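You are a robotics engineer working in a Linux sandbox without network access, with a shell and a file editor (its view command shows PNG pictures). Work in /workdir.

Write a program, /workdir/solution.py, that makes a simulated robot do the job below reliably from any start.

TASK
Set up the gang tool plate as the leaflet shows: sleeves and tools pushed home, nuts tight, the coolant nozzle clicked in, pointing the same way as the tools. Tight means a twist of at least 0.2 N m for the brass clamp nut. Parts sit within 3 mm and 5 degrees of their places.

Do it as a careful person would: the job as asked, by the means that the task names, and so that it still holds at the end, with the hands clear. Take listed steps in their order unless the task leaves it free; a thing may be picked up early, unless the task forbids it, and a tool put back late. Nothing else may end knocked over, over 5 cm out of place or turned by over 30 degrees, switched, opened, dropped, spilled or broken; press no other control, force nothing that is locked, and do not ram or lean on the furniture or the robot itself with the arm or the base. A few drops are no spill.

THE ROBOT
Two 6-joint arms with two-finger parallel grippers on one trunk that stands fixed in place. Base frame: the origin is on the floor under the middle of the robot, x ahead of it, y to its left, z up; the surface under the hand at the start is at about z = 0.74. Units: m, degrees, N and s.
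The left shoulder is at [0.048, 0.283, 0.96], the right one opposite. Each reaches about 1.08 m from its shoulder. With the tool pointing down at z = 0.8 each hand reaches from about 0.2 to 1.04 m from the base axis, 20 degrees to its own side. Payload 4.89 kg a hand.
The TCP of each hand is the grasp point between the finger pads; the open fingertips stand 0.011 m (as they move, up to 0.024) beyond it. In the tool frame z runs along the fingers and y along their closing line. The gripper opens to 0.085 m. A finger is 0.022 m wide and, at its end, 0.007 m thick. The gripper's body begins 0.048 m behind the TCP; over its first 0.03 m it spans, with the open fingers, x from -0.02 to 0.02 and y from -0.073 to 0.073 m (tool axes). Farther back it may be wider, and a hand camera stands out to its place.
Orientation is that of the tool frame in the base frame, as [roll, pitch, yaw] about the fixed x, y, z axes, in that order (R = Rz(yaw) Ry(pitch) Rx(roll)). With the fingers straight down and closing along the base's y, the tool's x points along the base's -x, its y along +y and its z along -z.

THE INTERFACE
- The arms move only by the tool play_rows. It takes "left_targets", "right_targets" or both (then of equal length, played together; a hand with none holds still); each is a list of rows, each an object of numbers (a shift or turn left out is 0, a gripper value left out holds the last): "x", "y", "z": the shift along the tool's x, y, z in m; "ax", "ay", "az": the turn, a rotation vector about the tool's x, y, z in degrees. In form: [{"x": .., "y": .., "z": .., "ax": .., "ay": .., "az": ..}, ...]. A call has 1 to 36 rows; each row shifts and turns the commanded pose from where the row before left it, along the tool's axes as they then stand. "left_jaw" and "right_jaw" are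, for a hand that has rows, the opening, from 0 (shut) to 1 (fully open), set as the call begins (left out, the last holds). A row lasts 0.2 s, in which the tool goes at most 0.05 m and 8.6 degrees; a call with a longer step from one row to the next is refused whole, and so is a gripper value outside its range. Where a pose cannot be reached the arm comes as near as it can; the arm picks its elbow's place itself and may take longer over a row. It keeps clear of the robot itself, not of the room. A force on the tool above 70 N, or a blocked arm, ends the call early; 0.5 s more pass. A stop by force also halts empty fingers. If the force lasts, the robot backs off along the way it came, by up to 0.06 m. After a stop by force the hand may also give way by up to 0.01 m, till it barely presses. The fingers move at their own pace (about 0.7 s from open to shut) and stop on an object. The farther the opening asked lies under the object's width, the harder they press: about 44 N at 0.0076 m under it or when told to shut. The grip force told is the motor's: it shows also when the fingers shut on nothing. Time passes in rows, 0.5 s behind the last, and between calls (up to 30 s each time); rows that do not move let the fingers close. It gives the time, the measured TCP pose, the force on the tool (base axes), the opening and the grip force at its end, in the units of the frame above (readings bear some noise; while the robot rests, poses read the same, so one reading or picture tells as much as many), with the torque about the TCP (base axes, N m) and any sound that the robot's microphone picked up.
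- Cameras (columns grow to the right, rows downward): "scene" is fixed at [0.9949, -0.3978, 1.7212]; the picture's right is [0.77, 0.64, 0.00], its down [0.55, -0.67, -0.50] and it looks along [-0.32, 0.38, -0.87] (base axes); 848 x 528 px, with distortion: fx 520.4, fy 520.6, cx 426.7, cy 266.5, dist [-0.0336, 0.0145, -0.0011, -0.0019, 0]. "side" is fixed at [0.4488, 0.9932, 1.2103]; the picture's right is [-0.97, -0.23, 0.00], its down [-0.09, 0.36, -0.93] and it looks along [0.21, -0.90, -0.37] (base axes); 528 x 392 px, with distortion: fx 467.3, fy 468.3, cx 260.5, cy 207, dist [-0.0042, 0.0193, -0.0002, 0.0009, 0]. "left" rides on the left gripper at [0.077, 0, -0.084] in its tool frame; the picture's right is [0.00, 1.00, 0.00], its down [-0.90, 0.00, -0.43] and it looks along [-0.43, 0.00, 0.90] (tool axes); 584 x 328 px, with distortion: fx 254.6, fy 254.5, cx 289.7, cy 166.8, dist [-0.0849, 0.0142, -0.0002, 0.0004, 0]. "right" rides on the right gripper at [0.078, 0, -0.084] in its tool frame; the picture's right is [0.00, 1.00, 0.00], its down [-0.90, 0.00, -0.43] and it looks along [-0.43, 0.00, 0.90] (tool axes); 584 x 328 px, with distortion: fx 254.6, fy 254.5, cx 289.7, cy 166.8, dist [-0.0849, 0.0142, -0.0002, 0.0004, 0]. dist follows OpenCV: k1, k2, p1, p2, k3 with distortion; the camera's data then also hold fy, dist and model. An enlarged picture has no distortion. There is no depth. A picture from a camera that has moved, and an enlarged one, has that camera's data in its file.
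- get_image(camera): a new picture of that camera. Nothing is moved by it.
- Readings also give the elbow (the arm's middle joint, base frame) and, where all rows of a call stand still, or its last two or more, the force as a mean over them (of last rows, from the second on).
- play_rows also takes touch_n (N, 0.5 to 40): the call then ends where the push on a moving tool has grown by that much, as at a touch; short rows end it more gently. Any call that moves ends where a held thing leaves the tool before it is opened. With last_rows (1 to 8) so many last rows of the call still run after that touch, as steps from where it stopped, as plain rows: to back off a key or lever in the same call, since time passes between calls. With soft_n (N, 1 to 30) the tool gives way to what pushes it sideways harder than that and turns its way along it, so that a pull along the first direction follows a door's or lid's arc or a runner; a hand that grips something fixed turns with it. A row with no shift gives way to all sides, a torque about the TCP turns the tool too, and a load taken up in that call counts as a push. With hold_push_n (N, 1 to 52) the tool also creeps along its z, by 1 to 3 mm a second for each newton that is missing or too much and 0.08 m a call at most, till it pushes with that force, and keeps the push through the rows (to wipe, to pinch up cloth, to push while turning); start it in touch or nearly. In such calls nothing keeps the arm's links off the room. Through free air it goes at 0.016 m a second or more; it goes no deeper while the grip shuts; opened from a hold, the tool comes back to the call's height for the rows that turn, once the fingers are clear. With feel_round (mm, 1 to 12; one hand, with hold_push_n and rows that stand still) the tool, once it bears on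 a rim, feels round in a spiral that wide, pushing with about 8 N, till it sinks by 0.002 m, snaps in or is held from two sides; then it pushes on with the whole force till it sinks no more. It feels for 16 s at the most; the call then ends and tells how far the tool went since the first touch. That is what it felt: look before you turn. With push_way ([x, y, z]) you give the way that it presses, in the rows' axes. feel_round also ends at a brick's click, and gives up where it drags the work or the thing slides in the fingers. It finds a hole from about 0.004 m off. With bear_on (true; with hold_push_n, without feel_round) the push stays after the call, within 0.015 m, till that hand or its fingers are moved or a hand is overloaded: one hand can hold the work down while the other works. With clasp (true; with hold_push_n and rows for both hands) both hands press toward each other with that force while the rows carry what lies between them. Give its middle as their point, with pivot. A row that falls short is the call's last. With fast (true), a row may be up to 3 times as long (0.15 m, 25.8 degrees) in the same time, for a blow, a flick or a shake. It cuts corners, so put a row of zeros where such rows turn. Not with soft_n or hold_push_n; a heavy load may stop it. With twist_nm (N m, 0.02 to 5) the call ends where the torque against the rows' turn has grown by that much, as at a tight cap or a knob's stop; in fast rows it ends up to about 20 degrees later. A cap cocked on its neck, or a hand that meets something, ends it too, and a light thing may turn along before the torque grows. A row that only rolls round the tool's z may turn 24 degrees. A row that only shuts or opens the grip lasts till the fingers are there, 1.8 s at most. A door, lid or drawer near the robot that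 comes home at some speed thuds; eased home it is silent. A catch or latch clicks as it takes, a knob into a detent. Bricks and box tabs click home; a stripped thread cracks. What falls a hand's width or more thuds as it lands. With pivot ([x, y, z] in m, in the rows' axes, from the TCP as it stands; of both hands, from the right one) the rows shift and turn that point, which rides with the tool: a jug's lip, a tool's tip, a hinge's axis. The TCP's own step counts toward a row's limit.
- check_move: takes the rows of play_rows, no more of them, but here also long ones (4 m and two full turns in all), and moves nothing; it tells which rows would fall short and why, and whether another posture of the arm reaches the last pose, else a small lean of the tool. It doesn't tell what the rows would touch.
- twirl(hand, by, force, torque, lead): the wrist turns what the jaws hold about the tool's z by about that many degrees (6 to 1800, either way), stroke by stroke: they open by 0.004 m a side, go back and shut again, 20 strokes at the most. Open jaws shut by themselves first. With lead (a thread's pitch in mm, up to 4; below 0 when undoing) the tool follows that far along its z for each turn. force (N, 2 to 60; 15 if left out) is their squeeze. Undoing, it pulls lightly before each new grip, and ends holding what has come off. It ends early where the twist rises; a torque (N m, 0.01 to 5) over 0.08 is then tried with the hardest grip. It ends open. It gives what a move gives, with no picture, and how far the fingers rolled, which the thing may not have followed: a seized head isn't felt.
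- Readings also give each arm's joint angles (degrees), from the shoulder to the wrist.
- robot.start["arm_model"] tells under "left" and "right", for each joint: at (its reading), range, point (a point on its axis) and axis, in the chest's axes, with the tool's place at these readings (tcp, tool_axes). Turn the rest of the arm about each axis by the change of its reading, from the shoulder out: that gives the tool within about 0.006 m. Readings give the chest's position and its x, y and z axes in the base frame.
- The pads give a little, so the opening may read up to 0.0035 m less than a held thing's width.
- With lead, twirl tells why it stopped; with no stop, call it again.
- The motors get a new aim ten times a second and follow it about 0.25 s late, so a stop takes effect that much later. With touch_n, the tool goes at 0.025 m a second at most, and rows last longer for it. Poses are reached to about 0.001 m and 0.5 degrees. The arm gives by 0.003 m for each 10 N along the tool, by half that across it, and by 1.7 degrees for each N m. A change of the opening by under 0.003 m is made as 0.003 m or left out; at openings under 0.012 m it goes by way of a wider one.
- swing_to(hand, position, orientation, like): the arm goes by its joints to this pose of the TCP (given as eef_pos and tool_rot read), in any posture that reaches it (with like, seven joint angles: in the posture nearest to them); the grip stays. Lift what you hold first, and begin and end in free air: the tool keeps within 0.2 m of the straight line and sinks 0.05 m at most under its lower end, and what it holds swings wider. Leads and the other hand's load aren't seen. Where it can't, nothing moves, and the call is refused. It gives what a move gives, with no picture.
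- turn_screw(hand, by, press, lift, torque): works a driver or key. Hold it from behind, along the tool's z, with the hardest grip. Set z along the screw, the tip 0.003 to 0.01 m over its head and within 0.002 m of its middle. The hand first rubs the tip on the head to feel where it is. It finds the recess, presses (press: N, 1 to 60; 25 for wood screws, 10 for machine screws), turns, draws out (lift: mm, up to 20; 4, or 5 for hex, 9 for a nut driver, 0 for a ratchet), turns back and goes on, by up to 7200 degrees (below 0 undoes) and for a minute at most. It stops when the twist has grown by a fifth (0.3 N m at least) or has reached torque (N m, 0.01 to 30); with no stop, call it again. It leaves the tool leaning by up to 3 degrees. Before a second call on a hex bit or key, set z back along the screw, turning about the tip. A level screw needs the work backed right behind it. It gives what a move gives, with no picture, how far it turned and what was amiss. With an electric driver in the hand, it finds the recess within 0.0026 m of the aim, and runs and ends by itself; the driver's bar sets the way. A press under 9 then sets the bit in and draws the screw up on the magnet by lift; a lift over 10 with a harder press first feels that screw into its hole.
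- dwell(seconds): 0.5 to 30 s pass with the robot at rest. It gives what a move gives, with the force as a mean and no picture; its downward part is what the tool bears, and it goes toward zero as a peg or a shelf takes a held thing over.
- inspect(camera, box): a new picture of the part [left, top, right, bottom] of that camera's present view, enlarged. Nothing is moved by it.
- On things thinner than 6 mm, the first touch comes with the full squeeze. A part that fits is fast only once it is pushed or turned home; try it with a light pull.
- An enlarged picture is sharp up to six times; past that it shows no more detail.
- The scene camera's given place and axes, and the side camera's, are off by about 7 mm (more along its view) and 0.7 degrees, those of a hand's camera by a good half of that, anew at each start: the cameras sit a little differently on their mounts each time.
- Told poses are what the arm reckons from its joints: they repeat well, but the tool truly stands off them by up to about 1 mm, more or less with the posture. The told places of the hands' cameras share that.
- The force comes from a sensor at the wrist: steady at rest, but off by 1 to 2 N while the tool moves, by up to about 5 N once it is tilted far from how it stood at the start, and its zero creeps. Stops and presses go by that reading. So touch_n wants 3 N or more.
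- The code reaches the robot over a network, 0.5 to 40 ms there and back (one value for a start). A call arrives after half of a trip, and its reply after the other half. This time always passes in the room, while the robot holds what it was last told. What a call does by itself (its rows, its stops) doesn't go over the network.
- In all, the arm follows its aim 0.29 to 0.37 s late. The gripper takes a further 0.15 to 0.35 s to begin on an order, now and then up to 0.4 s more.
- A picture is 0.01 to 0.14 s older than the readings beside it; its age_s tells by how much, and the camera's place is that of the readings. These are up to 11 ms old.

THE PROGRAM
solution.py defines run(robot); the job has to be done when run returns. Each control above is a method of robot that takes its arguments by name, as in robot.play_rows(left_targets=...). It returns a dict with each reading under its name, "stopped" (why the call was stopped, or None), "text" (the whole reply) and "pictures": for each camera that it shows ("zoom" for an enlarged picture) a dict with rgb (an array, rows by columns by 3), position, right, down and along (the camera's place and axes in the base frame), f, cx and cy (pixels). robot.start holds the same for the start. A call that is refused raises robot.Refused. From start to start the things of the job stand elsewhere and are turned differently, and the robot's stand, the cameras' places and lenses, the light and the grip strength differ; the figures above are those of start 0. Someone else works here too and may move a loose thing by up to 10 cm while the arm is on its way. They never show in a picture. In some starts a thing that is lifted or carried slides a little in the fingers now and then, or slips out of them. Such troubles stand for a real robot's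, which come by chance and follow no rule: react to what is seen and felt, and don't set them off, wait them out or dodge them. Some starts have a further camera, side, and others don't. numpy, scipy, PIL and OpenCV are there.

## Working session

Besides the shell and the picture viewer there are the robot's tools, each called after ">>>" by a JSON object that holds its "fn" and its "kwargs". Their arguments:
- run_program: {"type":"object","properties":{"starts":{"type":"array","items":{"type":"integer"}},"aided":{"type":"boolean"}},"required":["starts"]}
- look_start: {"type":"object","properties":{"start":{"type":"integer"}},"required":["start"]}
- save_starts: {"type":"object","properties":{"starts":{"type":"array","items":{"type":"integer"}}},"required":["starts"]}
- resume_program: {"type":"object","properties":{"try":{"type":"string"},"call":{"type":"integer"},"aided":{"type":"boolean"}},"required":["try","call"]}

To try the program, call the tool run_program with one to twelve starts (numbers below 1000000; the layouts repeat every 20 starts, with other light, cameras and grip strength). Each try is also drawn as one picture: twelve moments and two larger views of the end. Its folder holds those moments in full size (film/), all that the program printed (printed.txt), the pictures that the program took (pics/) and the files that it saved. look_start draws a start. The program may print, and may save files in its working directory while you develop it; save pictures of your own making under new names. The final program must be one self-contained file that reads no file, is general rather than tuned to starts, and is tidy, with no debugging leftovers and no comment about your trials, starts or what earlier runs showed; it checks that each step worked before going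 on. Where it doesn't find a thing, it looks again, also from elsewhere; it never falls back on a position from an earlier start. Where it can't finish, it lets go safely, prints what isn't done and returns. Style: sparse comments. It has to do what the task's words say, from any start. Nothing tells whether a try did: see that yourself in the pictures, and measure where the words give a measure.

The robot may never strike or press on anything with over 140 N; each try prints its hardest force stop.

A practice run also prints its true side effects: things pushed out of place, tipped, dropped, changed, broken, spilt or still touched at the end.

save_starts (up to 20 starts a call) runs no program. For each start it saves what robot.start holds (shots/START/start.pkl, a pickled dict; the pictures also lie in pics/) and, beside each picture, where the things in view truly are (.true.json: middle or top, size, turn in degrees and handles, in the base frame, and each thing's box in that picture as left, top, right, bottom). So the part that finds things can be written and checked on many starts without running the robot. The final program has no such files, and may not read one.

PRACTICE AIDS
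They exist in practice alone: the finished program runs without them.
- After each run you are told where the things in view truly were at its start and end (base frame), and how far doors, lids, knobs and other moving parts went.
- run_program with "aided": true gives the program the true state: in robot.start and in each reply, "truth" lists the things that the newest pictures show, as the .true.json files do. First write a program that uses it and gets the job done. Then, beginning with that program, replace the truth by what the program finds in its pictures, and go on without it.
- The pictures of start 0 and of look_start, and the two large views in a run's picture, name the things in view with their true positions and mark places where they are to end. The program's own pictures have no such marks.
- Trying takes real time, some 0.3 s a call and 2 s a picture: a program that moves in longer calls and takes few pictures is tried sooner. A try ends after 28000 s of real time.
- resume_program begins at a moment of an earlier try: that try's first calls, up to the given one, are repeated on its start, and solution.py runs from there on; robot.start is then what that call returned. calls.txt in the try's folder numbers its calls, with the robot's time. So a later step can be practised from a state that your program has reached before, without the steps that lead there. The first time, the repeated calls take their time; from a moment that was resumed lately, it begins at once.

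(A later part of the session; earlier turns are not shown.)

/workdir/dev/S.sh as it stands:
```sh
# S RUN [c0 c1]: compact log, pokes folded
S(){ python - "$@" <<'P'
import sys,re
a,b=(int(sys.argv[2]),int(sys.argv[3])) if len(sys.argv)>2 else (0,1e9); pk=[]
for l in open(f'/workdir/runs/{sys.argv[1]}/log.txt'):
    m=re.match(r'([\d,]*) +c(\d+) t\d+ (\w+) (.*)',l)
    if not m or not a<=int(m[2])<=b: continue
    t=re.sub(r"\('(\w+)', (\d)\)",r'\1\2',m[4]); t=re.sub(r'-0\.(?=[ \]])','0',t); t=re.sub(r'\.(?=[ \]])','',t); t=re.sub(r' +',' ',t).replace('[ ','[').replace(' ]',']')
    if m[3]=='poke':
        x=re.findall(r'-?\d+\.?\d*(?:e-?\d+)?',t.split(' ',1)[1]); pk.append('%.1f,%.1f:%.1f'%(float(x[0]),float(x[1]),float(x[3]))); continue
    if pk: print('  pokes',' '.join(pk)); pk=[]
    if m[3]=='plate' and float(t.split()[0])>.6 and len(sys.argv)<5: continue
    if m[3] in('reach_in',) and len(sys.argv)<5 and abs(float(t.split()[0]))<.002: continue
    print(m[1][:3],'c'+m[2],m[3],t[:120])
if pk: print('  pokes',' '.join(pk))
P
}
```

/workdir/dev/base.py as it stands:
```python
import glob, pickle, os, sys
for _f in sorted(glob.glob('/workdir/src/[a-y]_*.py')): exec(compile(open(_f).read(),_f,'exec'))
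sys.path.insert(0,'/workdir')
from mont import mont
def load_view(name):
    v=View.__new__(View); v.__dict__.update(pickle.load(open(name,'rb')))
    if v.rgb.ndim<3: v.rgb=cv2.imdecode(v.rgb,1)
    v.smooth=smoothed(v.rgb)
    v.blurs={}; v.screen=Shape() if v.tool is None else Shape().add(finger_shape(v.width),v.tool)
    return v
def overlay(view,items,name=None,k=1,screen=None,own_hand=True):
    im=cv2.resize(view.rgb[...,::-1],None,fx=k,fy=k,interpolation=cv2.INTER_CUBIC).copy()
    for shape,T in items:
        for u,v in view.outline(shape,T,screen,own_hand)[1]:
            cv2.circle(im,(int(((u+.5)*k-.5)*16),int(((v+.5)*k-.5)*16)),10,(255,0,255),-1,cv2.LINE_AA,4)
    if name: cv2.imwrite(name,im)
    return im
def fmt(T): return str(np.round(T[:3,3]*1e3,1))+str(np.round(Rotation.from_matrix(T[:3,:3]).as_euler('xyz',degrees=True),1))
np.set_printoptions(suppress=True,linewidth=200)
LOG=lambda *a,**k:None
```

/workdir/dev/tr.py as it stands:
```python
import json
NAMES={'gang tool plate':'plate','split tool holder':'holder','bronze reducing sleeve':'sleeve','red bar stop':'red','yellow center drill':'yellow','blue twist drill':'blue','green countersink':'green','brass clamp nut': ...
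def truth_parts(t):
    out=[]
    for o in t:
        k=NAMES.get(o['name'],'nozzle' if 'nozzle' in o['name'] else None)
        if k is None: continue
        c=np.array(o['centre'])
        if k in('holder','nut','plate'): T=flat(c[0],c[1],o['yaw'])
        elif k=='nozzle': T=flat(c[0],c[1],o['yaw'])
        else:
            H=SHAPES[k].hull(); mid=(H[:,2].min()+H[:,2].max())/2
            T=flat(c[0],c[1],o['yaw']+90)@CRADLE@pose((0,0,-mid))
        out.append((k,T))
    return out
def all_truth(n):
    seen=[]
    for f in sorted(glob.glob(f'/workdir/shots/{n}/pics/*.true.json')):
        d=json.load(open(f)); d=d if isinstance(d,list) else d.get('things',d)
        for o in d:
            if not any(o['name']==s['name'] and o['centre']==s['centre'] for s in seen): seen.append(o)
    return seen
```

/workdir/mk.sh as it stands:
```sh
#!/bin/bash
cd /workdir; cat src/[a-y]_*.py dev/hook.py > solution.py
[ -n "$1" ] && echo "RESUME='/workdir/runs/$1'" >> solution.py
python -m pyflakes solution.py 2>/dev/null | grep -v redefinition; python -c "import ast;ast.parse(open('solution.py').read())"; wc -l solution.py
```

```bash
cd /workdir && ./mk.sh 028_start93/state_672.pkl
```

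```text
2679 solution.py
```

>>> {"fn": "resume_program", "kwargs": {"try": "028_start93", "call": 672}}

```text
start 93: the program ran to its end; ended at 2241 s after 228 calls; force stops 0; side effects: none; picture: runs/029_start93/film.png
truly, at the start (base frame, m): gang tool plate middle [0.79, -0.024, 0.775], turned 178.0 degrees; split tool holder middle [0.888, 0.138, 0.76], turned -30.0 degrees; bronze reducing sleeve middle [0.824, -0.11, 0.77], turned -92.0 degrees; red bar stop middle [0.691, -0.217, 0.77], turned -92.0 degrees; split tool holder middle [0.707, 0.399, 0.76], turned 152.0 degrees; bronze reducing sleeve middle [0.822, -0.166, 0.77], turned -92.0 degrees; yellow center drill middle [0.697, -0.105, 0.77], turned -92.0 degrees; split tool holder middle [0.958, 0.36, 0.76], turned -18.0 degrees; bronze reducing sleeve middle [0.82, -0.222, 0.77], turned -92.0 degrees; blue twist drill middle [0.68, -0.273, 0.77], turned -92.0 degrees; split tool holder middle [0.758, 0.191, 0.76], turned -3.0 degrees; bronze reducing sleeve middle [0.818, -0.278, 0.77], turned -92.0 degrees; green countersink middle [0.694, -0.161, 0.77], turned -92.0 degrees; brass clamp nut middle [0.897, 0.237, 0.748], turned 146.0 degrees; brass clamp nut middle [0.712, 0.305, 0.748], turned 5.0 degrees; brass clamp nut middle [0.79, 0.078, 0.748], turned 44.0 degrees
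truly, at the end (base frame, m): gang tool plate middle [0.707, -0.002, 0.775], turned -170.0 degrees; split tool holder middle [0.692, -0.004, 0.776], turned -170.0 degrees; bronze reducing sleeve middle [0.828, 0.028, 0.778], turned -172.0 degrees; red bar stop middle [0.824, 0.059, 0.777], turned -172.0 degrees; split tool holder middle [0.823, 0.017, 0.776], turned -172.0 degrees; bronze reducing sleeve middle [0.763, 0.016, 0.778], turned -172.0 degrees; yellow center drill middle [0.759, 0.046, 0.777], turned -172.0 degrees; split tool holder middle [0.628, -0.016, 0.776], turned -171.0 degrees; bronze reducing sleeve middle [0.698, 0.006, 0.778], turned -170.0 degrees; blue twist drill middle [0.691, 0.046, 0.777], turned -170.0 degrees; split tool holder middle [0.758, 0.006, 0.776], turned -172.0 degrees; bronze reducing sleeve middle [0.633, -0.005, 0.778], turned -171.0 degrees; green countersink middle [0.629, 0.025, 0.777], turned -172.0 degrees; brass clamp nut middle [0.807, 0.024, 0.804], turned 103.0 degrees; brass clamp nut middle [0.742, 0.013, 0.804], turned -32.0 degrees; brass clamp nut middle [0.612, -0.009, 0.804], turned 35.0 degrees
The gang tool plate is set up.
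calls 228 t 2241.2 real 5055 fail {'stage': 0.5, 'nut3': 1.6, 'noz0': 0.6}
```

```bash
cd /workdir; . dev/S.sh; S 029_start93 0 1000 v | grep -v "identify" | sed -n 18,90p | cut -c1-150
```

```text
041 c67 plate 0.827 [0.7 0.6 0][0 0 -0.1]
042 c67 measure nut3 0.195 0 [0 0 -1.2][0 0 0]
 c67 plate_move right [710 0 740][0 0 177.9] []
043 c69 plate 0.811 [0.7 -1.1 0][0 0 0]
 c75 reach_in 4.41e-05 None
 c76 closed plate 0.0698 [0.3 0 0][0 0.1 0]
 c79 carried stopped in row 3 (right hand): the force on the tool changed by as much as was asked; the commanded pose now lies on the
044 c83 plate 0.798 [-0.3 -0.1 0][0 0 -0.2]
 c83 moved nut3 something has been laid somewhere else
045 c85 plate 0.828 [-0.3 0.5 0][0 0 0]
046 c85 measure nut3 0.193 0 [0 0 -0.9][0 0 0]
 c85 detour nut left [785.4 80.2 777.4][180 14.9 150] [740.6 200 777.5][-180 15 -180]
048 c93 near nut 0.937 [0.2 -0.1 0.2][-0.1 -0.1 0]
 c98 reach_in -0.000179 None
 c99 closed nut 0.0242 [0.3 0 -0.2][0 0.2 0]
049 c103 held nut 0.796 [-0.1 -0.2 -0.1][-0.1 -0.1 0]
 c108 moved nut3 something has been laid somewhere else
050 c110 plate 0.837 [-0.2 -0.1 0][0 0 -0.1]
051 c110 measure nut3 0.201 0 [0 0 -0.5][0 0 0]
 c110 pick nut3 left 1.4
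053 c116 near nut 0.925 [0.5 0.1 -0.3][0.1 -0.1 0]
 c122 reach_in -0.000214 None
 c123 closed nut 0.0242 [0.3 0 -0.2][0 -0.5 0]
054 c127 held nut 0.935 [-0.1 -0.1 -0.3][0 0 0]
055 c127 plate 0.798 [0.2 -0.2 0][0 0 0.3]
  pokes -0.0,-0.4:7.0
 c133 twirl s rolled: 720.0 / strokes: 6 [612.7 -9.1 829][179.9 -1 160.3] 0.0359
056 c134 plate 0.557 [0 -0.1 0][0 0 -0.2]
057 c134 measure nut3 0.805 0.82 [0 0.1 4.1][0 0 0]
 c140 twirl s rolled: 720.0 / strokes: 6 [612.7 -9.3 827.4][179.6 -0.4 161.3] 0.0363
058 c141 plate 0.569 [-0.1 -0.1 0][0 0 -0.1]
059 c141 measure nut3 0.836 0.856 [0 0.1 2.2][0 0 0]
 c146 twirl s rolled: 720.0 / strokes: 6 [612 -9.2 826.1][179.6 -1 161.9] 0.0363
060 c147 plate 0.557 [-0.1 0.1 0][0 0 -0.1]
061 c147 measure nut3 0.878 0.84 [0 0.1 0.1][0 0.1 0]
 c150 twirl s rolled: 8.0 / strokes: 2 / stopped: the twist at the wrist rose to the torque asked for [612.1 -8.9 825][180 0.1 140.3
062 c151 plate 0.714 [0 0 0][0 0 0]
063 c151 measure nut3 0.815 0.872 [0.1 0 0][0.1 0.1 0]
064 c154 plate 0.729 [-0.1 0.2 0][0 0 0]
065 c154 measure nut3 0.869 0.69 [0.1 0.1 -0.4][0 0.1 0]
066 c156 plate 0.737 [0.2 0.7 0][0 0 -0.1]
067 c156 measure sleeve0 0.938 0.972 [0 0.1 -0.8][0.2 0 0]
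068 c156 measure red0 0.612 0.994 [0 0.1 0.2][-0.5 0 0]
069 c156 measure nut0 0.962 0.834 [0.2 0 -0.2][0 0.1 0]
070 c158 plate 0.732 [-0.7 -0.5 0][0 0 0]
071 c158 measure sleeve1 0.887 1 [0 0 -0.9][0.1 0 0]
072 c158 measure yellow1 0.687 0.994 [0.1 0.1 -0.6][-0.1 -0.1 0]
073 c158 measure nut1 0.966 0.879 [0.1 0 0.2][0 0.1 0]
074 c160 plate 0.778 [0.3 0.1 0][0 0 0]
075 c160 measure sleeve2 0.875 0.919 [0 -0.1 -1][0 0 0]
076 c160 measure blue2 0.774 0.985 [0 0 -0.2][-0.1 0 0]
077 c160 measure nut2 0.925 0.87 [0.2 0 0.3][0 0.1 0]
078 c162 plate 0.774 [0 -0.1 0][0 0 0]
079 c162 measure sleeve3 0.978 0.956 [0 -0.1 -1][0 0 0]
080 c162 measure green3 0.877 0.973 [0.1 0.1 0.1][0.1 -0.1 0]
081 c162 measure nut3 0.952 0.782 [0.2 0 0.1][0 0.1 0]
 c162 detour nozzle left [987.1 461.7 767.1][-180 15 157.3] [770.3 410.6 766.9][-179.8 14.9 144.4]
083 c168 near nozzle 0.798 [0.5 -1 0][-0.1 0.3 -0.2]
 c174 reach_in -0.000158 None
 c175 closed nozzle 0.0125 [0.8 0 -0.2][0 0.2 0]
 c183 moved nozzle0 something has been laid somewhere else
 c183 pick nozzle0 left 1.37
 c186 moved nozzle0 the nozzle lies differently
 c186 pick nozzle0 left 1.42
086 c193 near nozzle 0.96 [0 0 0][-0.1 0 0.1]
 c197 reach_in 0.00021 None
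 c198 closed nozzle 0.0195 [-0.1 0 0.3][0 -0.4 0]
087 c202 held nozzle 0.897 [-0.2 -0.3 -0.1][-0.2 0 0.2]
088 c202 plate 0.767 [0.7 -1.4 0][0 0 -0.1]
  pokes 0.3,-0.5:1.0 0.2,-0.2:3.4 0.1,-0.2:3.9 0.1,-0.5:8.9
 c210 push nozzle 0 [0.1 -0.4 0.1][-0.5 0.1 -0.1] [1.7 -1.1 7.4] True
 c211 push nozzle 0 [0.1 -0.4 0.1][-0.5 0 0] [0.1 0.7 3.6] True
089 c217 plate 0.788 [-0.5 1.5 0][0 0 0.2]
```

View /workdir/runs/029_start93/film.png

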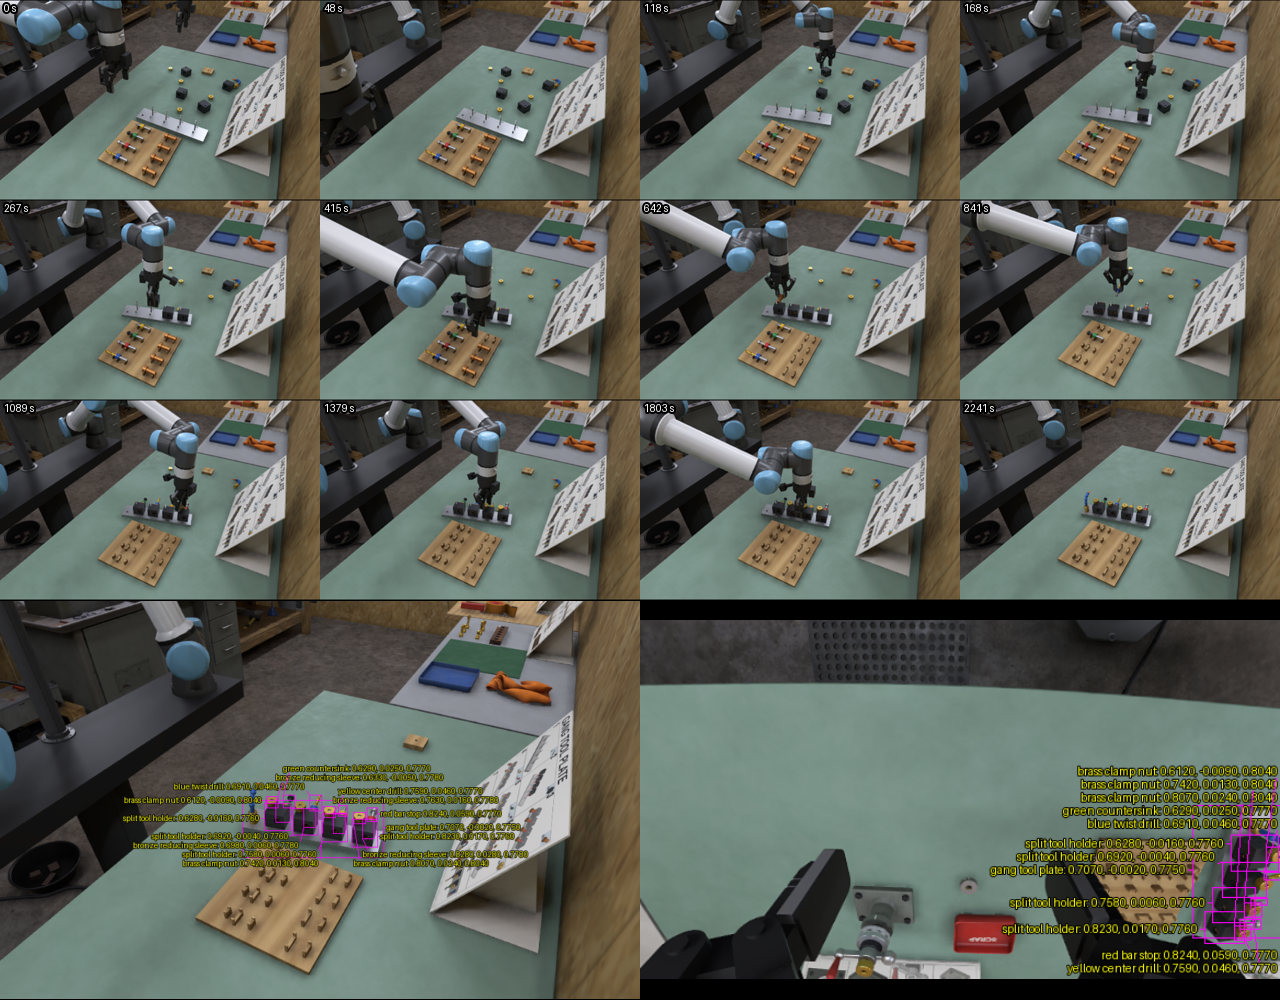

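```bash
cd /workdir && sed -n 1,214p src/a_geom.py; sed -n 120,270p src/b_vision.py
```

```text
"""Sets up the gang tool plate: holders, sleeves, tools, nuts, coolant nozzle."""
import collections
import contextlib
import functools
import itertools
import re

import cv2
import numpy as np
from scipy.ndimage import gaussian_filter
from scipy.spatial.transform import Rotation

MM = 1e-3
TABLE = 0.74
X, Y, Z = np.eye(3)


class Trouble(Exception):
    """A step did not work out."""


# ---------------------------------------------------------------- poses

def unit(v):
    return np.asarray(v, float) / (np.linalg.norm(v) + 1e-12)


def turn(axis, degrees):
    return cv2.Rodrigues(unit(axis) * np.radians(degrees))[0]


def pose(p=(0, 0, 0), R=None):
    T = np.eye(4)
    T[:3, 3] = p
    if R is not None:
        T[:3, :3] = R
    return T


def inv(T):
    return pose(-T[:3, :3].T @ T[:3, 3], T[:3, :3].T)


def apply(T, P):
    return np.asarray(P, float) @ T[:3, :3].T + T[:3, 3]


def shifted(T, d):
    return pose(T[:3, 3] + d, T[:3, :3])


def flat(x, y, yaw, z=TABLE):
    return pose((x, y, z), turn(Z, yaw))


def heading(v):
    return np.degrees(np.arctan2(v[1], v[0]))


def level(yaw):
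    return np.array([np.cos(np.radians(yaw)), np.sin(np.radians(yaw)), 0.0])


def ring(at, radius):
    return [at + radius * level(a) for a in range(0, 360, 30)]


def rotvec(R):
    return np.degrees(Rotation.from_matrix(R).as_rotvec())


def angle(a, b):
    return np.degrees(np.arccos(np.clip(unit(a) @ unit(b), -1, 1)))


def swing(a, b):
    """The least rotation that takes direction a to b."""
    axis = np.cross(a, b)
    if np.linalg.norm(axis) < 1e-9:
        axis = np.cross(a, (0.3, 0.5, 0.8))
    return turn(axis, angle(a, b))


def down(yaw, lean=0.0):
    """Fingers down, camera side towards yaw; lean tips the fingers towards that side."""
    return turn(Z, yaw) @ np.diag([1.0, -1.0, -1.0]) @ turn(Y, lean)


def apart(A, B):
    return np.linalg.norm(A[:2, 3] - B[:2, 3])


def cheapest(options):
    return min(options, key=lambda option: option[0], default=None)


def cost_of(option):
    return option[0] if option else None


def by_cost(options):
    return sorted(options, key=lambda option: option[0])


# ---------------------------------------------------------------- shapes (given in mm, kept in m)

class Shape:
    """Boxes and cylinders with the edges that a camera can see of them."""

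    def __init__(self):
        self.edges = np.zeros((0, 13))      # point, tangent, two face normals, rounding
        self.sides = []                     # cylinder walls, outlined anew for each view
        self.solids = []                    # (frame, half sizes, is round)

    def edge(self, P, T, n1, n2, rounding):
        columns = [np.broadcast_to(v, np.shape(P)) for v in (np.asarray(P) * MM, T, n1, n2)]
        self.edges = np.vstack([self.edges, np.hstack(columns + [np.full((len(P), 1), rounding * MM)])])
        return self

    def line(self, a, b, n1, n2, rounding=0.0, step=2.0):
        a, b = np.array(a, float), np.array(b, float)
        n = max(2, int(np.linalg.norm(b - a) / step))
        return self.edge(a + np.outer((np.arange(n) + 0.5) / n, b - a), unit(b - a), n1, n2, rounding)

    def rim(self, centre, normal, diameter, rounding=0.0, hole=False):
        R = swing(Z, normal)
        t = np.linspace(0, 2 * np.pi, 48 if hole else int(np.clip(2 * diameter, 12, 48)), endpoint=False)
        out = np.outer(np.cos(t), R[:, 0]) + np.outer(np.sin(t), R[:, 1])
        return self.edge(centre + out * diameter / 2, np.cross(R[:, 2], out), -out if hole else out,
                         R[:, 2], rounding)

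    def box(self, centre, size, rounding=None, step=2.0):
        c, h, E = np.array(centre, float), np.array(size, float) / 2, np.eye(3)
        self.solids.append((pose(c * MM), h * MM, False))
        if rounding is not None:
            for i, a, b in itertools.product(range(3), (-1, 1), (-1, 1)):
                n1, n2 = a * E[(i + 1) % 3], b * E[(i + 2) % 3]
                mid, half = c + h * (n1 + n2), E[i] * (h[i] - 1.5)
                self.line(mid - half, mid + half, n1, n2, rounding, step)
        return self

    def rod(self, a, b, diameter, rims=(None, None), end_diameter=None, outline=True):
        a, b = np.array(a, float), np.array(b, float)
        d2, length = end_diameter or diameter, np.linalg.norm(b - a)
        r = (diameter + d2) / 4
        self.solids.append((pose((a + b) / 2 * MM, swing(Z, b - a)), np.array([r, r, length / 2]) * MM, True))
        if outline:
            self.sides.append((a * MM, b * MM, diameter / 2 * MM, d2 / 2 * MM))
        for centre, normal, d, rounding in ((a, a - b, diameter, rims[0]), (b, b - a, d2, rims[1])):
            if rounding is not None:
                self.rim(centre, unit(normal), d, rounding)
        return self

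    def add(self, other, T, edges=True):
        self.solids += [(T @ F, h, is_round) for F, h, is_round in other.solids]
        if edges:
            E = other.edges.copy()
            E[:, :12] = (E[:, :12].reshape(-1, 3) @ T[:3, :3].T).reshape(-1, 12)
            E[:, :3] += T[:3, 3]
            self.edges = np.vstack([self.edges, E])
            self.sides += [(apply(T, a), apply(T, b), r1, r2) for a, b, r1, r2 in other.sides]
        return self

    def hides(self, eye, P, grow=0.0):
        hidden = np.zeros(len(P), bool)
        for F, half, is_round in self.solids:
            o, d = (eye - F[:3, 3]) @ F[:3, :3], (P - eye) @ F[:3, :3] + 1e-12
            h = half + grow
            t1, t2 = (-h - o) / d, (h - o) / d
            near, far = np.minimum(t1, t2).max(1), np.maximum(t1, t2).min(1)
            if is_round:
                a, b = (d[:, :2] ** 2).sum(1), d[:, :2] @ o[:2]
                root = np.sqrt(np.maximum(b * b - a * (o[:2] @ o[:2] - h[0] ** 2), 0))
                near, far = np.maximum(near, (-b - root) / a), np.minimum(far, (-b + root) / a)
            hidden |= (near < far) & (near < 1) & (far > 0)
        return hidden

    def visible(self, eye):
        """Edge points seen from eye, their tangents, and which of them lie on the outline."""
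        P, T, n1, n2, rounding = np.split(self.edges, [3, 6, 9, 12], axis=1)
        d1, d2 = ((eye - P) * n1).sum(1, keepdims=True), ((eye - P) * n2).sum(1, keepdims=True)
        crease = (d1 > 0) & (d2 > 0)
        m = np.where(crease, n1 + n2, abs(d2) * n1 + abs(d1) * n2)
        P = P + rounding * (m / (np.linalg.norm(m, axis=1, keepdims=True) + 1e-12) - n1 - n2)
        front = ((d1 > 0) | (d2 > 0))[:, 0]
        P, T, outline = [P[front]], [T[front]], [~crease[front, 0]]
        for a, b, r1, r2 in self.sides:
            axis, length = unit(b - a), np.linalg.norm(b - a)
            w = eye - a - axis * ((eye - a) @ axis)
            k = r1 / (np.linalg.norm(w) + 1e-9)
            if k < 0.7:
                n = max(3, int(length / 0.0013))
                s = np.linspace(0.0015 / length, 1 - 0.0015 / length, n)[:, None]
                for side in (-1, 1):
                    out = unit(w) * k + side * np.cross(axis, unit(w)) * np.sqrt(1 - k * k)
                    run = b - a + out * (r2 - r1)
                    P.append(a + out * r1 + s * run)
                    T.append(np.tile(unit(run), (n, 1)))
                    outline.append(np.ones(n, bool))
        P, T, outline = np.vstack(P), np.vstack(T), np.concatenate(outline)
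        seen = ~self.hides(eye, P, -0.0006)
        return P[seen], T[seen], outline[seen]

    def distance(self, P):
        best = np.full(len(P), 1.0)
        for F, half, is_round in self.solids:
            q = abs((P - F[:3, 3]) @ F[:3, :3])
            if is_round:
                q = np.stack([np.hypot(q[:, 0], q[:, 1]) - half[0], q[:, 2] - half[2]], 1)
            else:
                q = q - half
            best = np.minimum(best, np.linalg.norm(np.maximum(q, 0), axis=1) + np.minimum(q.max(1), 0))
        return best

        return values.reshape(uv.shape[:-1] + values.shape[2:])

    def covered(self, shape, T, grow=0):
        """The pixels that a shape covers."""
        mask = np.zeros(self.rgb.shape[:2], np.uint8)
        for corners in shape.corners():
            P = apply(T, corners)
            P = P[(P - self.eye) @ self.T[:3, 2] > 0.01]
            if len(P) > 2:
                cv2.fillConvexPoly(mask, cv2.convexHull(np.round(self.project(P)).astype(np.int32)), 1)
        return widened(mask, grow)

    def outline(self, shape, T, screen=None, own_hand=True):
        """The shape's visible edge points: in the room, in the picture, their normals and weights."""
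        P, tangent, outer = shape.visible(apply(inv(T), self.eye))
        P, tangent = apply(T, P), tangent @ T[:3, :3].T
        uv = self.project(P)
        keep = self.inside(uv)
        if own_hand:
            keep &= ~self.screen.hides(self.eye, P, 0.0004)
        if screen is not None:
            keep &= ~screen.hides(self.eye, P, -0.0003)
        P, uv = P[keep], uv[keep]
        t = self.project(P + 1e-4 * tangent[keep]) - uv
        length = np.linalg.norm(t, axis=1) + 1e-9
        face_on = np.minimum(1, length * np.linalg.norm(P - self.eye, axis=1) / (1e-4 * self.f))
        return P, uv, np.c_[-t[:, 1], t[:, 0]] / length[:, None], np.where(outer[keep], 1.0, 0.5) * face_on

    def steps(self, uv, normal, offsets):
        """How sharply the colour changes across each edge point, at these offsets from it."""
        along = np.c_[normal[:, 1], -normal[:, 0]]
        at = uv[:, None] + offsets[None, :, None] * normal[:, None]
        change = sum(self.sample(at + k * along[:, None] + 0.7 * normal[:, None])
                     - self.sample(at + k * along[:, None] - 0.7 * normal[:, None]) for k in (-1.5, 0, 1.5))
        return np.linalg.norm(change, axis=-1) / 3

    def match(self, uv, normal, reach):
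        """The offset from each point to the likeliest edge, and how clear that edge is (0 to 1)."""
        offsets = np.arange(-np.ceil(reach) - 0.5, np.ceil(reach) + 0.6, 0.5)
        g = self.steps(uv, normal, offsets)
        peak = (g[:, 1:-1] >= g[:, 2:]) & (g[:, 1:-1] > g[:, :-2])
        merit = peak * np.minimum(g[:, 1:-1], 40) * np.exp(-(offsets[1:-1] / reach) ** 2)
        i, k = np.arange(len(g)), merit.argmax(1) + 1
        a, b, c = g[i, k - 1], g[i, k], g[i, k + 1]
        offset = offsets[k] + np.clip(0.25 * (a - c) / np.minimum(a - 2 * b + c, -1e-6), -0.3, 0.3)
        return offset, np.clip((b - 3) / 8, 0, 1) * peak.any(1)

    def slopes(self, P, normal):
        """How the picture of each point moves along its normal as the point moves in the room."""
        C = (P - self.eye) @ self.T[:3, :3]
        g = np.c_[normal, -(normal * C[:, :2]).sum(1) / C[:, 2]] * (self.f / C[:, 2:])
        return g @ self.T[:3, :3].T


def edge_terms(view, shape, T, reach, screen=None, own_hand=True):
    """Points, slopes, offsets and weights of the shape's edges in one view; reach is in metres."""
    P, uv, normal, weight = view.outline(shape, T, screen, own_hand)
    if len(P) < 3:
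        return np.zeros((0, 3)), np.zeros((0, 3)), np.zeros(0), np.zeros(0), 0.0, 0.0
    scale = view.f / np.linalg.norm(P - view.eye, axis=1).mean()
    pixels = max(2.0, reach * scale)
    offset, clear = view.match(uv, normal, pixels)
    agree = (weight * clear * (abs(offset) < max(1.0, 0.0003 * scale))).sum()
    return (P, view.slopes(P, normal), offset, weight * clear / (1 + (offset / (0.3 * pixels)) ** 2) ** 2,
            agree, weight.sum())


def nudged(T, step):
    return pose(T[:3, 3] + step[:3], Rotation.from_rotvec(step[3:]).as_matrix() @ T[:3, :3])


def difference(A, B):
    return np.r_[A[:3, 3] - B[:3, 3], Rotation.from_matrix(A[:3, :3] @ B[:3, :3].T).as_rotvec()]


def stiffness(slack, frame=None):
    """The weight of a prior, from its slack: mm along and degrees about the frame's axes."""
    R = np.kron(np.eye(2), np.eye(3) if frame is None else frame)
    return R @ np.diag(np.r_[np.array(slack[:3]) * MM, np.radians(slack[3:])] ** -2.0) @ R.T


def fit(views, shape, T, slack, frame=None, reach=0.003, screen=None, prior=None, own_hand=True):
    """Moves a shape onto the edges in the views; gives its pose and the share of edges that agree."""
    prior, K = T if prior is None else prior, stiffness(slack, frame)
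    agree = total = 0.0
    for r in np.r_[np.geomspace(reach, 0.0005, 6), 0.0005, 0.0005]:
        H, b, agree, total = K.copy(), K @ difference(prior, T), 0.0, 0.0
        for view in views:
            P, g, offset, weight, a, n = edge_terms(view, shape, T, r, screen, own_hand)
            J = np.c_[g, np.cross(P - T[:3, 3], g)]
            H += J.T @ (J * weight[:, None])
            b += J.T @ (offset * weight)
            agree, total = agree + a, total + n
        T = nudged(T, np.linalg.solve(H, b))
    return T, agree / max(total, 15)


def grid(*spans):
    """All shifts made of steps along the given (direction, radius, step)."""
    shifts = np.zeros((1, 3))
    for direction, radius, step in spans:
        ticks = np.arange(-round(radius / step), round(radius / step) + 1) * step
        shifts = (shifts[:, None] + ticks[None, :, None] * direction).reshape(-1, 3)
    return shifts


def slide(view, shape, T, shifts, step, screen=None, own_hand=True):
    """The shift of a shape that lays it best on the picture's edges, and how well it does."""
    P, uv, normal, weight = view.outline(shape, T, screen, own_hand)
    if len(P) < 8:
        return T, 0.0
    keep = slice(None, None, len(P) // 120 + 1)
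    P, normal, weight = P[keep], normal[keep], weight[keep]
    span = max(1.0, 0.7 * step * view.f / np.linalg.norm(P.mean(0) - view.eye))
    blur = view.blurred(0.7 * span)
    at = view.project((P[None] + shifts[:, None]).reshape(-1, 3)).reshape(len(shifts), -1, 2)
    g = np.linalg.norm(view.sample(at + span * normal, blur) - view.sample(at - span * normal, blur), axis=-1)
    merit = np.sqrt(np.minimum(g, 60)) @ weight / weight.sum()
    return shifted(T, shifts[merit.argmax()]), merit.max()


def calibrate(views):
    """The camera's true place on the hand, from views of the finger pads; None if they aren't made out."""
    marks = []
    for view in views:
        view.T, shape, R = view.told, pad_shape(view.width), view.told[:3, :3]
        shifts = grid((R[:, 0], 0.011, 0.001), (R[:, 1], 0.011, 0.001), (R[:, 2], 0.014, 0.002))
        T = slide(view, shape, view.tool, shifts, 0.001, own_hand=False)[0]
        T, score = fit([view], shape, T, (3, 3, 3, 0.5, 0.5, 0.5), reach=0.001, own_hand=False)
        if score > 0.75:
            P, uv, normal, weight = view.outline(shape, T, None, False)
            offset, clear = view.match(uv, normal, 2.0)
            marks.append((view, apply(view.tool @ inv(T), P), uv + offset[:, None] * normal, normal,
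                          weight * clear / (1 + offset ** 2) ** 2))
    if len(marks) < 2:
        return None
    K, correction = stiffness((4, 4, 4, 0.4, 0.4, 0.4)), np.eye(4)
    for spread in (60, 20, 5, 2, 1, 1):
        H, b = K.copy(), K @ difference(np.eye(4), correction)
        for view, P, uv, normal, weight in marks:
            view.T, R = view.told @ correction, view.told[:3, :3]
            g, offset = view.slopes(P, normal), ((uv - view.project(P)) * normal).sum(1)
            weight = weight / (1 + (offset / spread) ** 2)
            J = np.c_[-g @ R, -np.cross(P - view.eye, g) @ R]
            H += J.T @ (J * weight[:, None])
            b += J.T @ (offset * weight)
        correction = nudged(correction, np.linalg.solve(H, b))
    return correction
```

```bash
cd /workdir && for d in runs/028_* runs/026_*; do echo -n "${d#runs/} "; tail -n 1 $d/printed.txt | cut -c1-170; done; sed -n 1,200p dev/mock.py | cut -c1-220 | head -120
```

```text
028_start80 calls 760 t 1952.6 real 4594 fail {'stage': 0.5, 'noz0': 0.9}
028_start83 calls 776 t 2024.6 real 4849 fail {'hol0': 0.6, 'stage': 0.5, 'noz0': 0.3}
028_start84 calls 960 t 2394.2 real 5254 fail {'hol0': 1, 'sle1': 1, 'stage': 0.5, 'noz0': 9}
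028_start86 calls 761 t 1930.6 real 4599 fail {'hol0': 0.6, 'stage': 0.5}
028_start88 calls 768 t 1886.8 real 4332 fail {'hol3': 0.6, 'stage': 0.5, 'noz0': 0.3}
028_start89 calls 745 t 1898.3 real 4517 fail {'sle1': 0.3, 'red0': 0.3, 'stage': 0.5, 'noz0': 0.3}
028_start90 calls 894 t 2166.5 real 4941 fail {'hol0': 0.6, 'stage': 0.5, 'noz0': 1.3}
028_start92 calls 852 t 2111.0 real 4847 fail {'hol0': 0.3, 'hol3': 1, 'sle0': 1, 'sle2': 1, 'stage': 0.5, 'nut3': 0.3}
028_start93 calls 888 t 2196.0 real 4826 fail {'hol0': 0.3, 'stage': 0.5, 'nut3': 9}
028_start95 calls 1227 t 1939.4 real 3029 fail {'hol0': 0.9, 'sle2': 1, 'sle3': 9}
028_start96 calls 867 t 2061.5 real 4712 fail {'hol0': 0.3, 'stage': 0.5, 'nut1': 0.6, 'noz0': 2.2}
028_start97 calls 842 t 1966.1 real 4534 fail {'sle2': 1, 'stage': 0.5, 'nut3': 2, 'noz0': 0.3}
026_start41 calls 872 t 2119.0 real 5462 fail {'hol0': 0.3, 'stage': 0.5, 'nut3': 0.6, 'noz0': 1.3}
026_start56 calls 831 t 2051.2 real 5265 fail {'hol0': 0.3, 'sle0': 1, 'stage': 1.0, 'noz0': 1.3}
026_start60 calls 925 t 2248.9 real 5220 fail {'stage': 0.5, 'nut0': 0.3, 'noz0': 9.6}
026_start62 calls 948 t 2286.6 real 5553 fail {'hol3': 0.6, 'sle1': 1, 'yel1': 1.9, 'stage': 1.5, 'noz0': 1}
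026_start64 calls 760 t 1227.9 real 2298 fail {'hol0': 1, 'hol3': 0.3, 'gre3': 9}
026_start65 calls 783 t 1969.5 real 5040 fail {'hol0': 0.3, 'stage': 0.5, 'nut3': 0.3}
026_start67 calls 800 t 1997.8 real 5063 fail {'red0': 1.3, 'stage': 0.5, 'noz0': 0.3}
026_start69 calls 662 t 1087.2 real 2035 fail {'hol0': 0.3, 'sle3': 1.3, 'red0': 9.2}
026_start71 calls 766 t 1895.7 real 4771 fail {'hol0': 0.9, 'stage': 0.5, 'noz0': 0.3}
026_start74 calls 827 t 2065.4 real 5280 fail {'hol0': 0.6, 'sle2': 2, 'stage': 0.5}
026_start78 calls 1066 t 2339.7 real 6548 fail {'stage': 0.5, 'noz0': 1.3}
026_start79 calls 813 t 1964.6 real 4909 fail {'sle2': 0.3, 'stage': 0.5, 'nut3': 0.3, 'noz0': 1.3}
"""usage: mock.py layout [seed] [p_drop] [p_move]"""
exec(open('/workdir/dev/base.py').read()); exec(open('/workdir/dev/tr.py').read())
exec(open('/workdir/dev/hook.py').read().replace("open('log.txt','w')","None"))
COL=dict(holder=(32,33,36),nut=(200,165,40),sleeve=(170,95,35),plate=(190,192,200),red=(175,30,30),yellow=(215,180,25),blue=(35,75,180),green=(25,130,60))
def paint(kind):
    S=SHAPES[kind].solids; steel=(165,165,170)
    if kind in TOOLS: cols=[COL[kind]]+[steel]*(len(S)-1)
    elif kind=='nozzle': cols=[COL['nut'],COL['nut'],COL['blue'],(210,105,30)]+[COL['blue']]*3
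    else: cols=[COL[kind]]+[COL[kind] if kind!='plate' else (130,130,135)]*(len(S)-1)
    out=list(zip(S,cols)); H=Shape()
    if kind=='holder': H.rod((14,-9,-.05),(14,-9,40.05),7).rod((-7,-20.05,22),(-7,20.05,22),16.2).rod((14,11,-.05),(14,11,5),7)
    if kind=='nut': H.rod((0,0,-.05),(0,0,16.05),6.4)
    if kind=='sleeve': H.rod((0,0,-12.05),(0,0,0),10)
    if kind=='plate': H.rod((135,12,10),(135,12,16.05),8.4)
    return out+[(s,(8,8,8)) for s in H.solids]
PAINT={k:paint(k) for k in SHAPES}
def render(C,f,cx,cy,items):
    W,H=584,328; u,v=np.meshgrid(np.arange(W),np.arange(H)); D=np.stack([(u-cx)/f,(v-cy)/f,np.ones_like(u,float)],-1)@C[:3,:3].T
    eye=C[:3,3]; depth=np.full((H,W),9.); im=np.full((H,W,3),70.); L=unit([.35,-.2,.9]); cube=np.array(list(itertools.product((-1,1),repeat=3)))
    for (F,h,rnd),col in items:
        Q=(apply(F,cube*h)-eye)@C[:3,:3]
        if Q[:,2].max()<0.01: continue
        if Q[:,2].min()<0.01: a,b=np.zeros(2,int),np.array([W,H])
        else: q=Q[:,:2]/Q[:,2:]*f+(cx,cy); a=np.clip(q.min(0)-1,0,(W,H)).astype(int); b=np.clip(q.max(0)+2,0,(W,H)).astype(int)
        if (b<=a).any(): continue
        sl=np.s_[a[1]:b[1],a[0]:b[0]]; d=D[sl]@F[:3,:3]+1e-12; o=(eye-F[:3,3])@F[:3,:3]
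        t1,t2=(-h-o)/d,(h-o)/d; lo=np.minimum(t1,t2); near=lo.max(-1); far=np.maximum(t1,t2).min(-1)
        n=-np.sign(d)*(lo==near[...,None])
        if rnd:
            A=(d[...,:2]**2).sum(-1); B=d[...,:2]@o[:2]; r=np.sqrt(np.maximum(B*B-A*(o[:2]@o[:2]-h[0]**2),0)); t=(-B-r)/A
            side=t>near; near=np.maximum(near,t); far=np.minimum(far,(-B+r)/A); n=np.where(side[...,None],(o+d*near[...,None])*(1,1,0)/h[0],n)
        hit=(near<far)&(near>0)&(near<depth[sl]); depth[sl][hit]=near[hit]
        im[sl][hit]=np.outer(0.68+0.36*(n[hit]@F[:3,:3].T@L),col)
    return np.clip(cv2.GaussianBlur(im,(0,0),0.7)+np.random.randn(H,W,3)*1.5,0,255).astype(np.uint8)
class Mock:
    class Refused(Exception): pass
    def __init__(s,st,seed,pd,pm):
        s.rng=np.random.default_rng(seed); s.pd,s.pm=pd,pm; s.t=0; s.parts=[]; s.warn=collections.Counter()
        TP=truth_parts(all_truth(st)); s.plate=[T for k,T in TP if k=='plate'][0]; s.on={}
        for k,T in TP:
            if k not in('plate','nozzle'): s.parts.append(Part(k,T,TABLE,k=='sleeve' or k in TOOLS))
        sl=[p.T for p in s.parts if p.kind=='sleeve']; s.rack=flat(*np.mean([T[:2,3] for T in sl],0),heading(sl[0][:3,2]))
        ex=max(0.86,max(apply(T,SHAPES[k].hull())[:,0].max() for k,T in TP if k=='plate')+0.03,*[p.T[0,3]+.04 for p in s.parts if abs(p.T[1,3]-s.plate[1,3])<0.24])
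        s.easel=flat(ex,s.plate[1,3],0); R=Shape().box((-66,0,5),(222,230,10))
        for i,sg in itertools.product(range(4),(1,-1)):
            for x,y in((-6,13.5),(26,10),(-117,11.5),(-86,7)): R.box((x,(i-1.5)*56+sg*y,19.5),(6,3,19))
        s.rackshape=R; W=Shape().box((0,0,-20),(800,1700,40)); s.fixed=[(x,(108,128,114)) for x in Shape().add(W,flat(ex+.19-.4 if ex<0.98 else ex+.19-.4,-0.1,0)).add(W,flat(0.74,-0.1,0)).solids]
        s.fixed+=[(x,(185,140,80)) for x in Shape().add(R,s.rack).add(Shape().box((205,0,300),(20,2000,800)),s.easel).solids]
        s.fixed+=[(x,(195,193,188)) for x in Shape().add(EASEL,s.easel).solids]
        for k,n in(('holder',4),('nut',4),('nozzle',1)):
            while sum(p.kind==k for p in s.parts)<n: s.parts.append(s.somewhere(k,np.array([0.7,0.3,0]),0.22,RESTS[k][0]))
        s.T={'left':pose((0.65,0.23,1.065),down(180)),'right':pose((0.635,-0.3,1.067),down(180))}; s.w={'left':OPEN,'right':OPEN}; s.held={'left':None,'right':None}
        s.start=s.reply(); s.start['pictures']={h:s.picture(h) for h in s.T}
    def obstacles(s,skip=None):
        S=Shape().add(s.rackshape,s.rack,False).add(EASEL,s.easel,False)
        if skip!='plate': S.add(PLATE,s.plate,False)
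        for p in s.parts: S.add(p.shape,p.T,False)
        for (k,_),T in s.on.items():
            if skip!='plate': S.add(SHAPES[k],s.plate@T,False)
        return S
    def somewhere(s,k,at,r,rest):
        for i in range(999):
            p=resting(k,rest,at+s.rng.uniform(-1,1,3)*r*(1+i/50),s.rng.uniform(0,360))
            if s.obstacles().distance(apply(p.T,CLOUDS[k])).min()>0.008 and 0.42<p.T[0,3]<s.easel[0,3]-.03: return p
    def reply(s,stopped=None,text=''):
        r=dict(t=s.t,stopped=stopped,text='chest axes'+' '*70+text+(stopped or ''),pictures={})
        for h,T in s.T.items(): r.update({h+'_eef_pos':T[:3,3].round(4).tolist(),h+'_tool_rot':Rotation.from_matrix(T[:3,:3]).as_euler('xyz',degrees=True).round(1).tolist(),h+'_grip_width':s.w[h],h+'_force':[0,0,0]})
        return r
    def picture(s,h,box=None):
        C=s.T[h]@pose((0.077,0,-0.084),np.stack([Y,unit([-.9,0,-.43]),unit([-.43,0,.9])],1)); f,cx,cy=254.6,289.7,166.8
        if box is not None:
            k=584/(box[2]-box[0]); f,cx,cy=f*k,(cx-box[0])*k,(cy-box[1])*k
        things=[(p.kind,p.T) for p in s.parts]+[('plate',s.plate)]+[(k,s.plate@T) for (k,_),T in s.on.items()]+[(x[0],s.T[a]@x[1]) for a,x in s.held.items() if x and x[0]!='plate']
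        items=s.fixed+[((T@F,hh,r),c) for k,T in things for (F,hh,r),c in PAINT[k]]+[(x,(45,45,48)) for x in Shape().add(finger_shape(s.w[h]),s.T[h]).solids]
        return dict(rgb=render(C,f,cx,cy,items),f=f,cx=cx,cy=cy,position=C[:3,3],right=C[:3,0],down=C[:3,1],along=C[:3,2])
    def get_image(s,camera): return dict(s.reply(),pictures={camera:s.picture(camera)})
    def inspect(s,camera,box): return dict(s.reply(),pictures={'zoom':s.picture(camera,box)})
    def dwell(s,seconds): return s.reply()
    def station(s,k,T):
        for st in STEPS:
            if st[0]==k and st not in s.on:
                g=s.plate@seat(*st); e=inv(g)@T; sg,L,tip=ENTRIES[k]; q=apply(e,np.array(tip)*MM)-np.array(tip)*MM
                if np.hypot(q[0],q[1])<0.005 and -0.006<-sg*q[2]<L*MM and e[2,2]>0.99: return st,-sg*q[2],np.hypot(q[0],q[1])
    def jaw(s,h,w):
        T=s.T[h]
        if s.held[h] and w>s.w[h]:
            k,G=s.held[h]; s.held[h]=None
            if k=='plate': s.plate=flat(*s.plate[:2,3],heading(s.plate[:3,0]))
            elif s.station(k,T@G):
                st,left,_=s.station(k,T@G); s.on[st]=seat(*st)@pose((0,0,-ENTRIES[k][0]*max(left,0)*(k!='holder')))
            else:
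                P=T@G; rest=max(RESTS[k],key=lambda r:r[2,:3]@P[2,:3] if k in('holder','nozzle') else -abs(r[2,2]-P[2,2])); ax=2 if abs(rest[2,2])<.7 else 0
                if apply(P,CLOUDS[k])[:,2].min()>TABLE+.006: s.warn['released high '+k]+=1
                s.parts.append(Part(k,flat(*P[:2,3],heading(P[:3,ax])-heading(rest[:3,ax]))@pose((0,0,rest[2,3]),rest[:3,:3])))
        if not s.held[h] and w<s.w[h]:
            for x,k,P in [(p,p.kind,p.T) for p in s.parts]+[(st,st[0],s.plate@P) for st,P in reversed(s.on.items())]+[(None,'plate',s.plate)]:
                Q=apply(inv(T)@P,SHAPES[k].points(0.002)); Q=Q[(abs(Q[:,0])<.0105)&(Q[:,2]<fingertip(GRIPS.get(k,(0,70))[1]*MM))&(Q[:,2]>-.015)&(abs(Q[:,1])<s.w[h]/2+.002)]
                if len(Q) and np.ptp(Q[:,1])>w:
                    G=shifted(inv(T)@P,-Y*(Q[:,1].min()+Q[:,1].max())/2); s.held[h]=(k,G); s.w[h]=np.ptp(Q[:,1])-0.0005
                    if isinstance(x,Part): s.parts.remove(x)
                    elif x: del s.on[x]
                    return
        if not s.held[h]: s.w[h]=w
    def play_rows(s,touch_n=None,feel_round=None,hold_push_n=None,push_way=None,**kw):
        h='left' if 'left_targets' in kw else 'right'; rows=kw[h+'_targets']; text=''
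        if not 1<=len(rows)<=36: raise s.Refused('rows')
        for r in rows:
            if np.linalg.norm([r[k] for k in'xyz'])>.05 or np.linalg.norm([r[k] for k in('ax','ay','az')])>8.6: raise s.Refused('long row')
        if h+'_jaw' in kw: s.jaw(h,kw[h+'_jaw']*OPEN)
        if s.rng.random()<s.pm and len(rows)>6 and s.parts:
            if s.rng.random()<.15 and not s.held[h]:
                for _ in range(30):
                    P=shifted(s.plate,s.rng.uniform(-.07,.07,3)*(1,1,0))
                    if s.obstacles('plate').distance(apply(P,CLOUDS['plate'])).min()>.005: s.plate=P; print('MOVED plate',file=LOGF); break
            else:
                p=min(s.parts,key=lambda p:apart(p.T,s.T[h]))
                if not p.cradled: s.parts.remove(p); s.parts.append(s.somewhere(p.kind,p.middle,.07,RESTS[p.kind][0])); print('MOVED',p.kind,file=LOGF)
        for r in rows:
            s.t+=.2; old=s.T[h]; T=old@pose([r[k] for k in'xyz'],Rotation.from_rotvec([r[k] for k in('ax','ay','az')],degrees=True).as_matrix())
            if posture(1 if h=='left' else -1,T) is None: s.warn['unreachable']+=1
```

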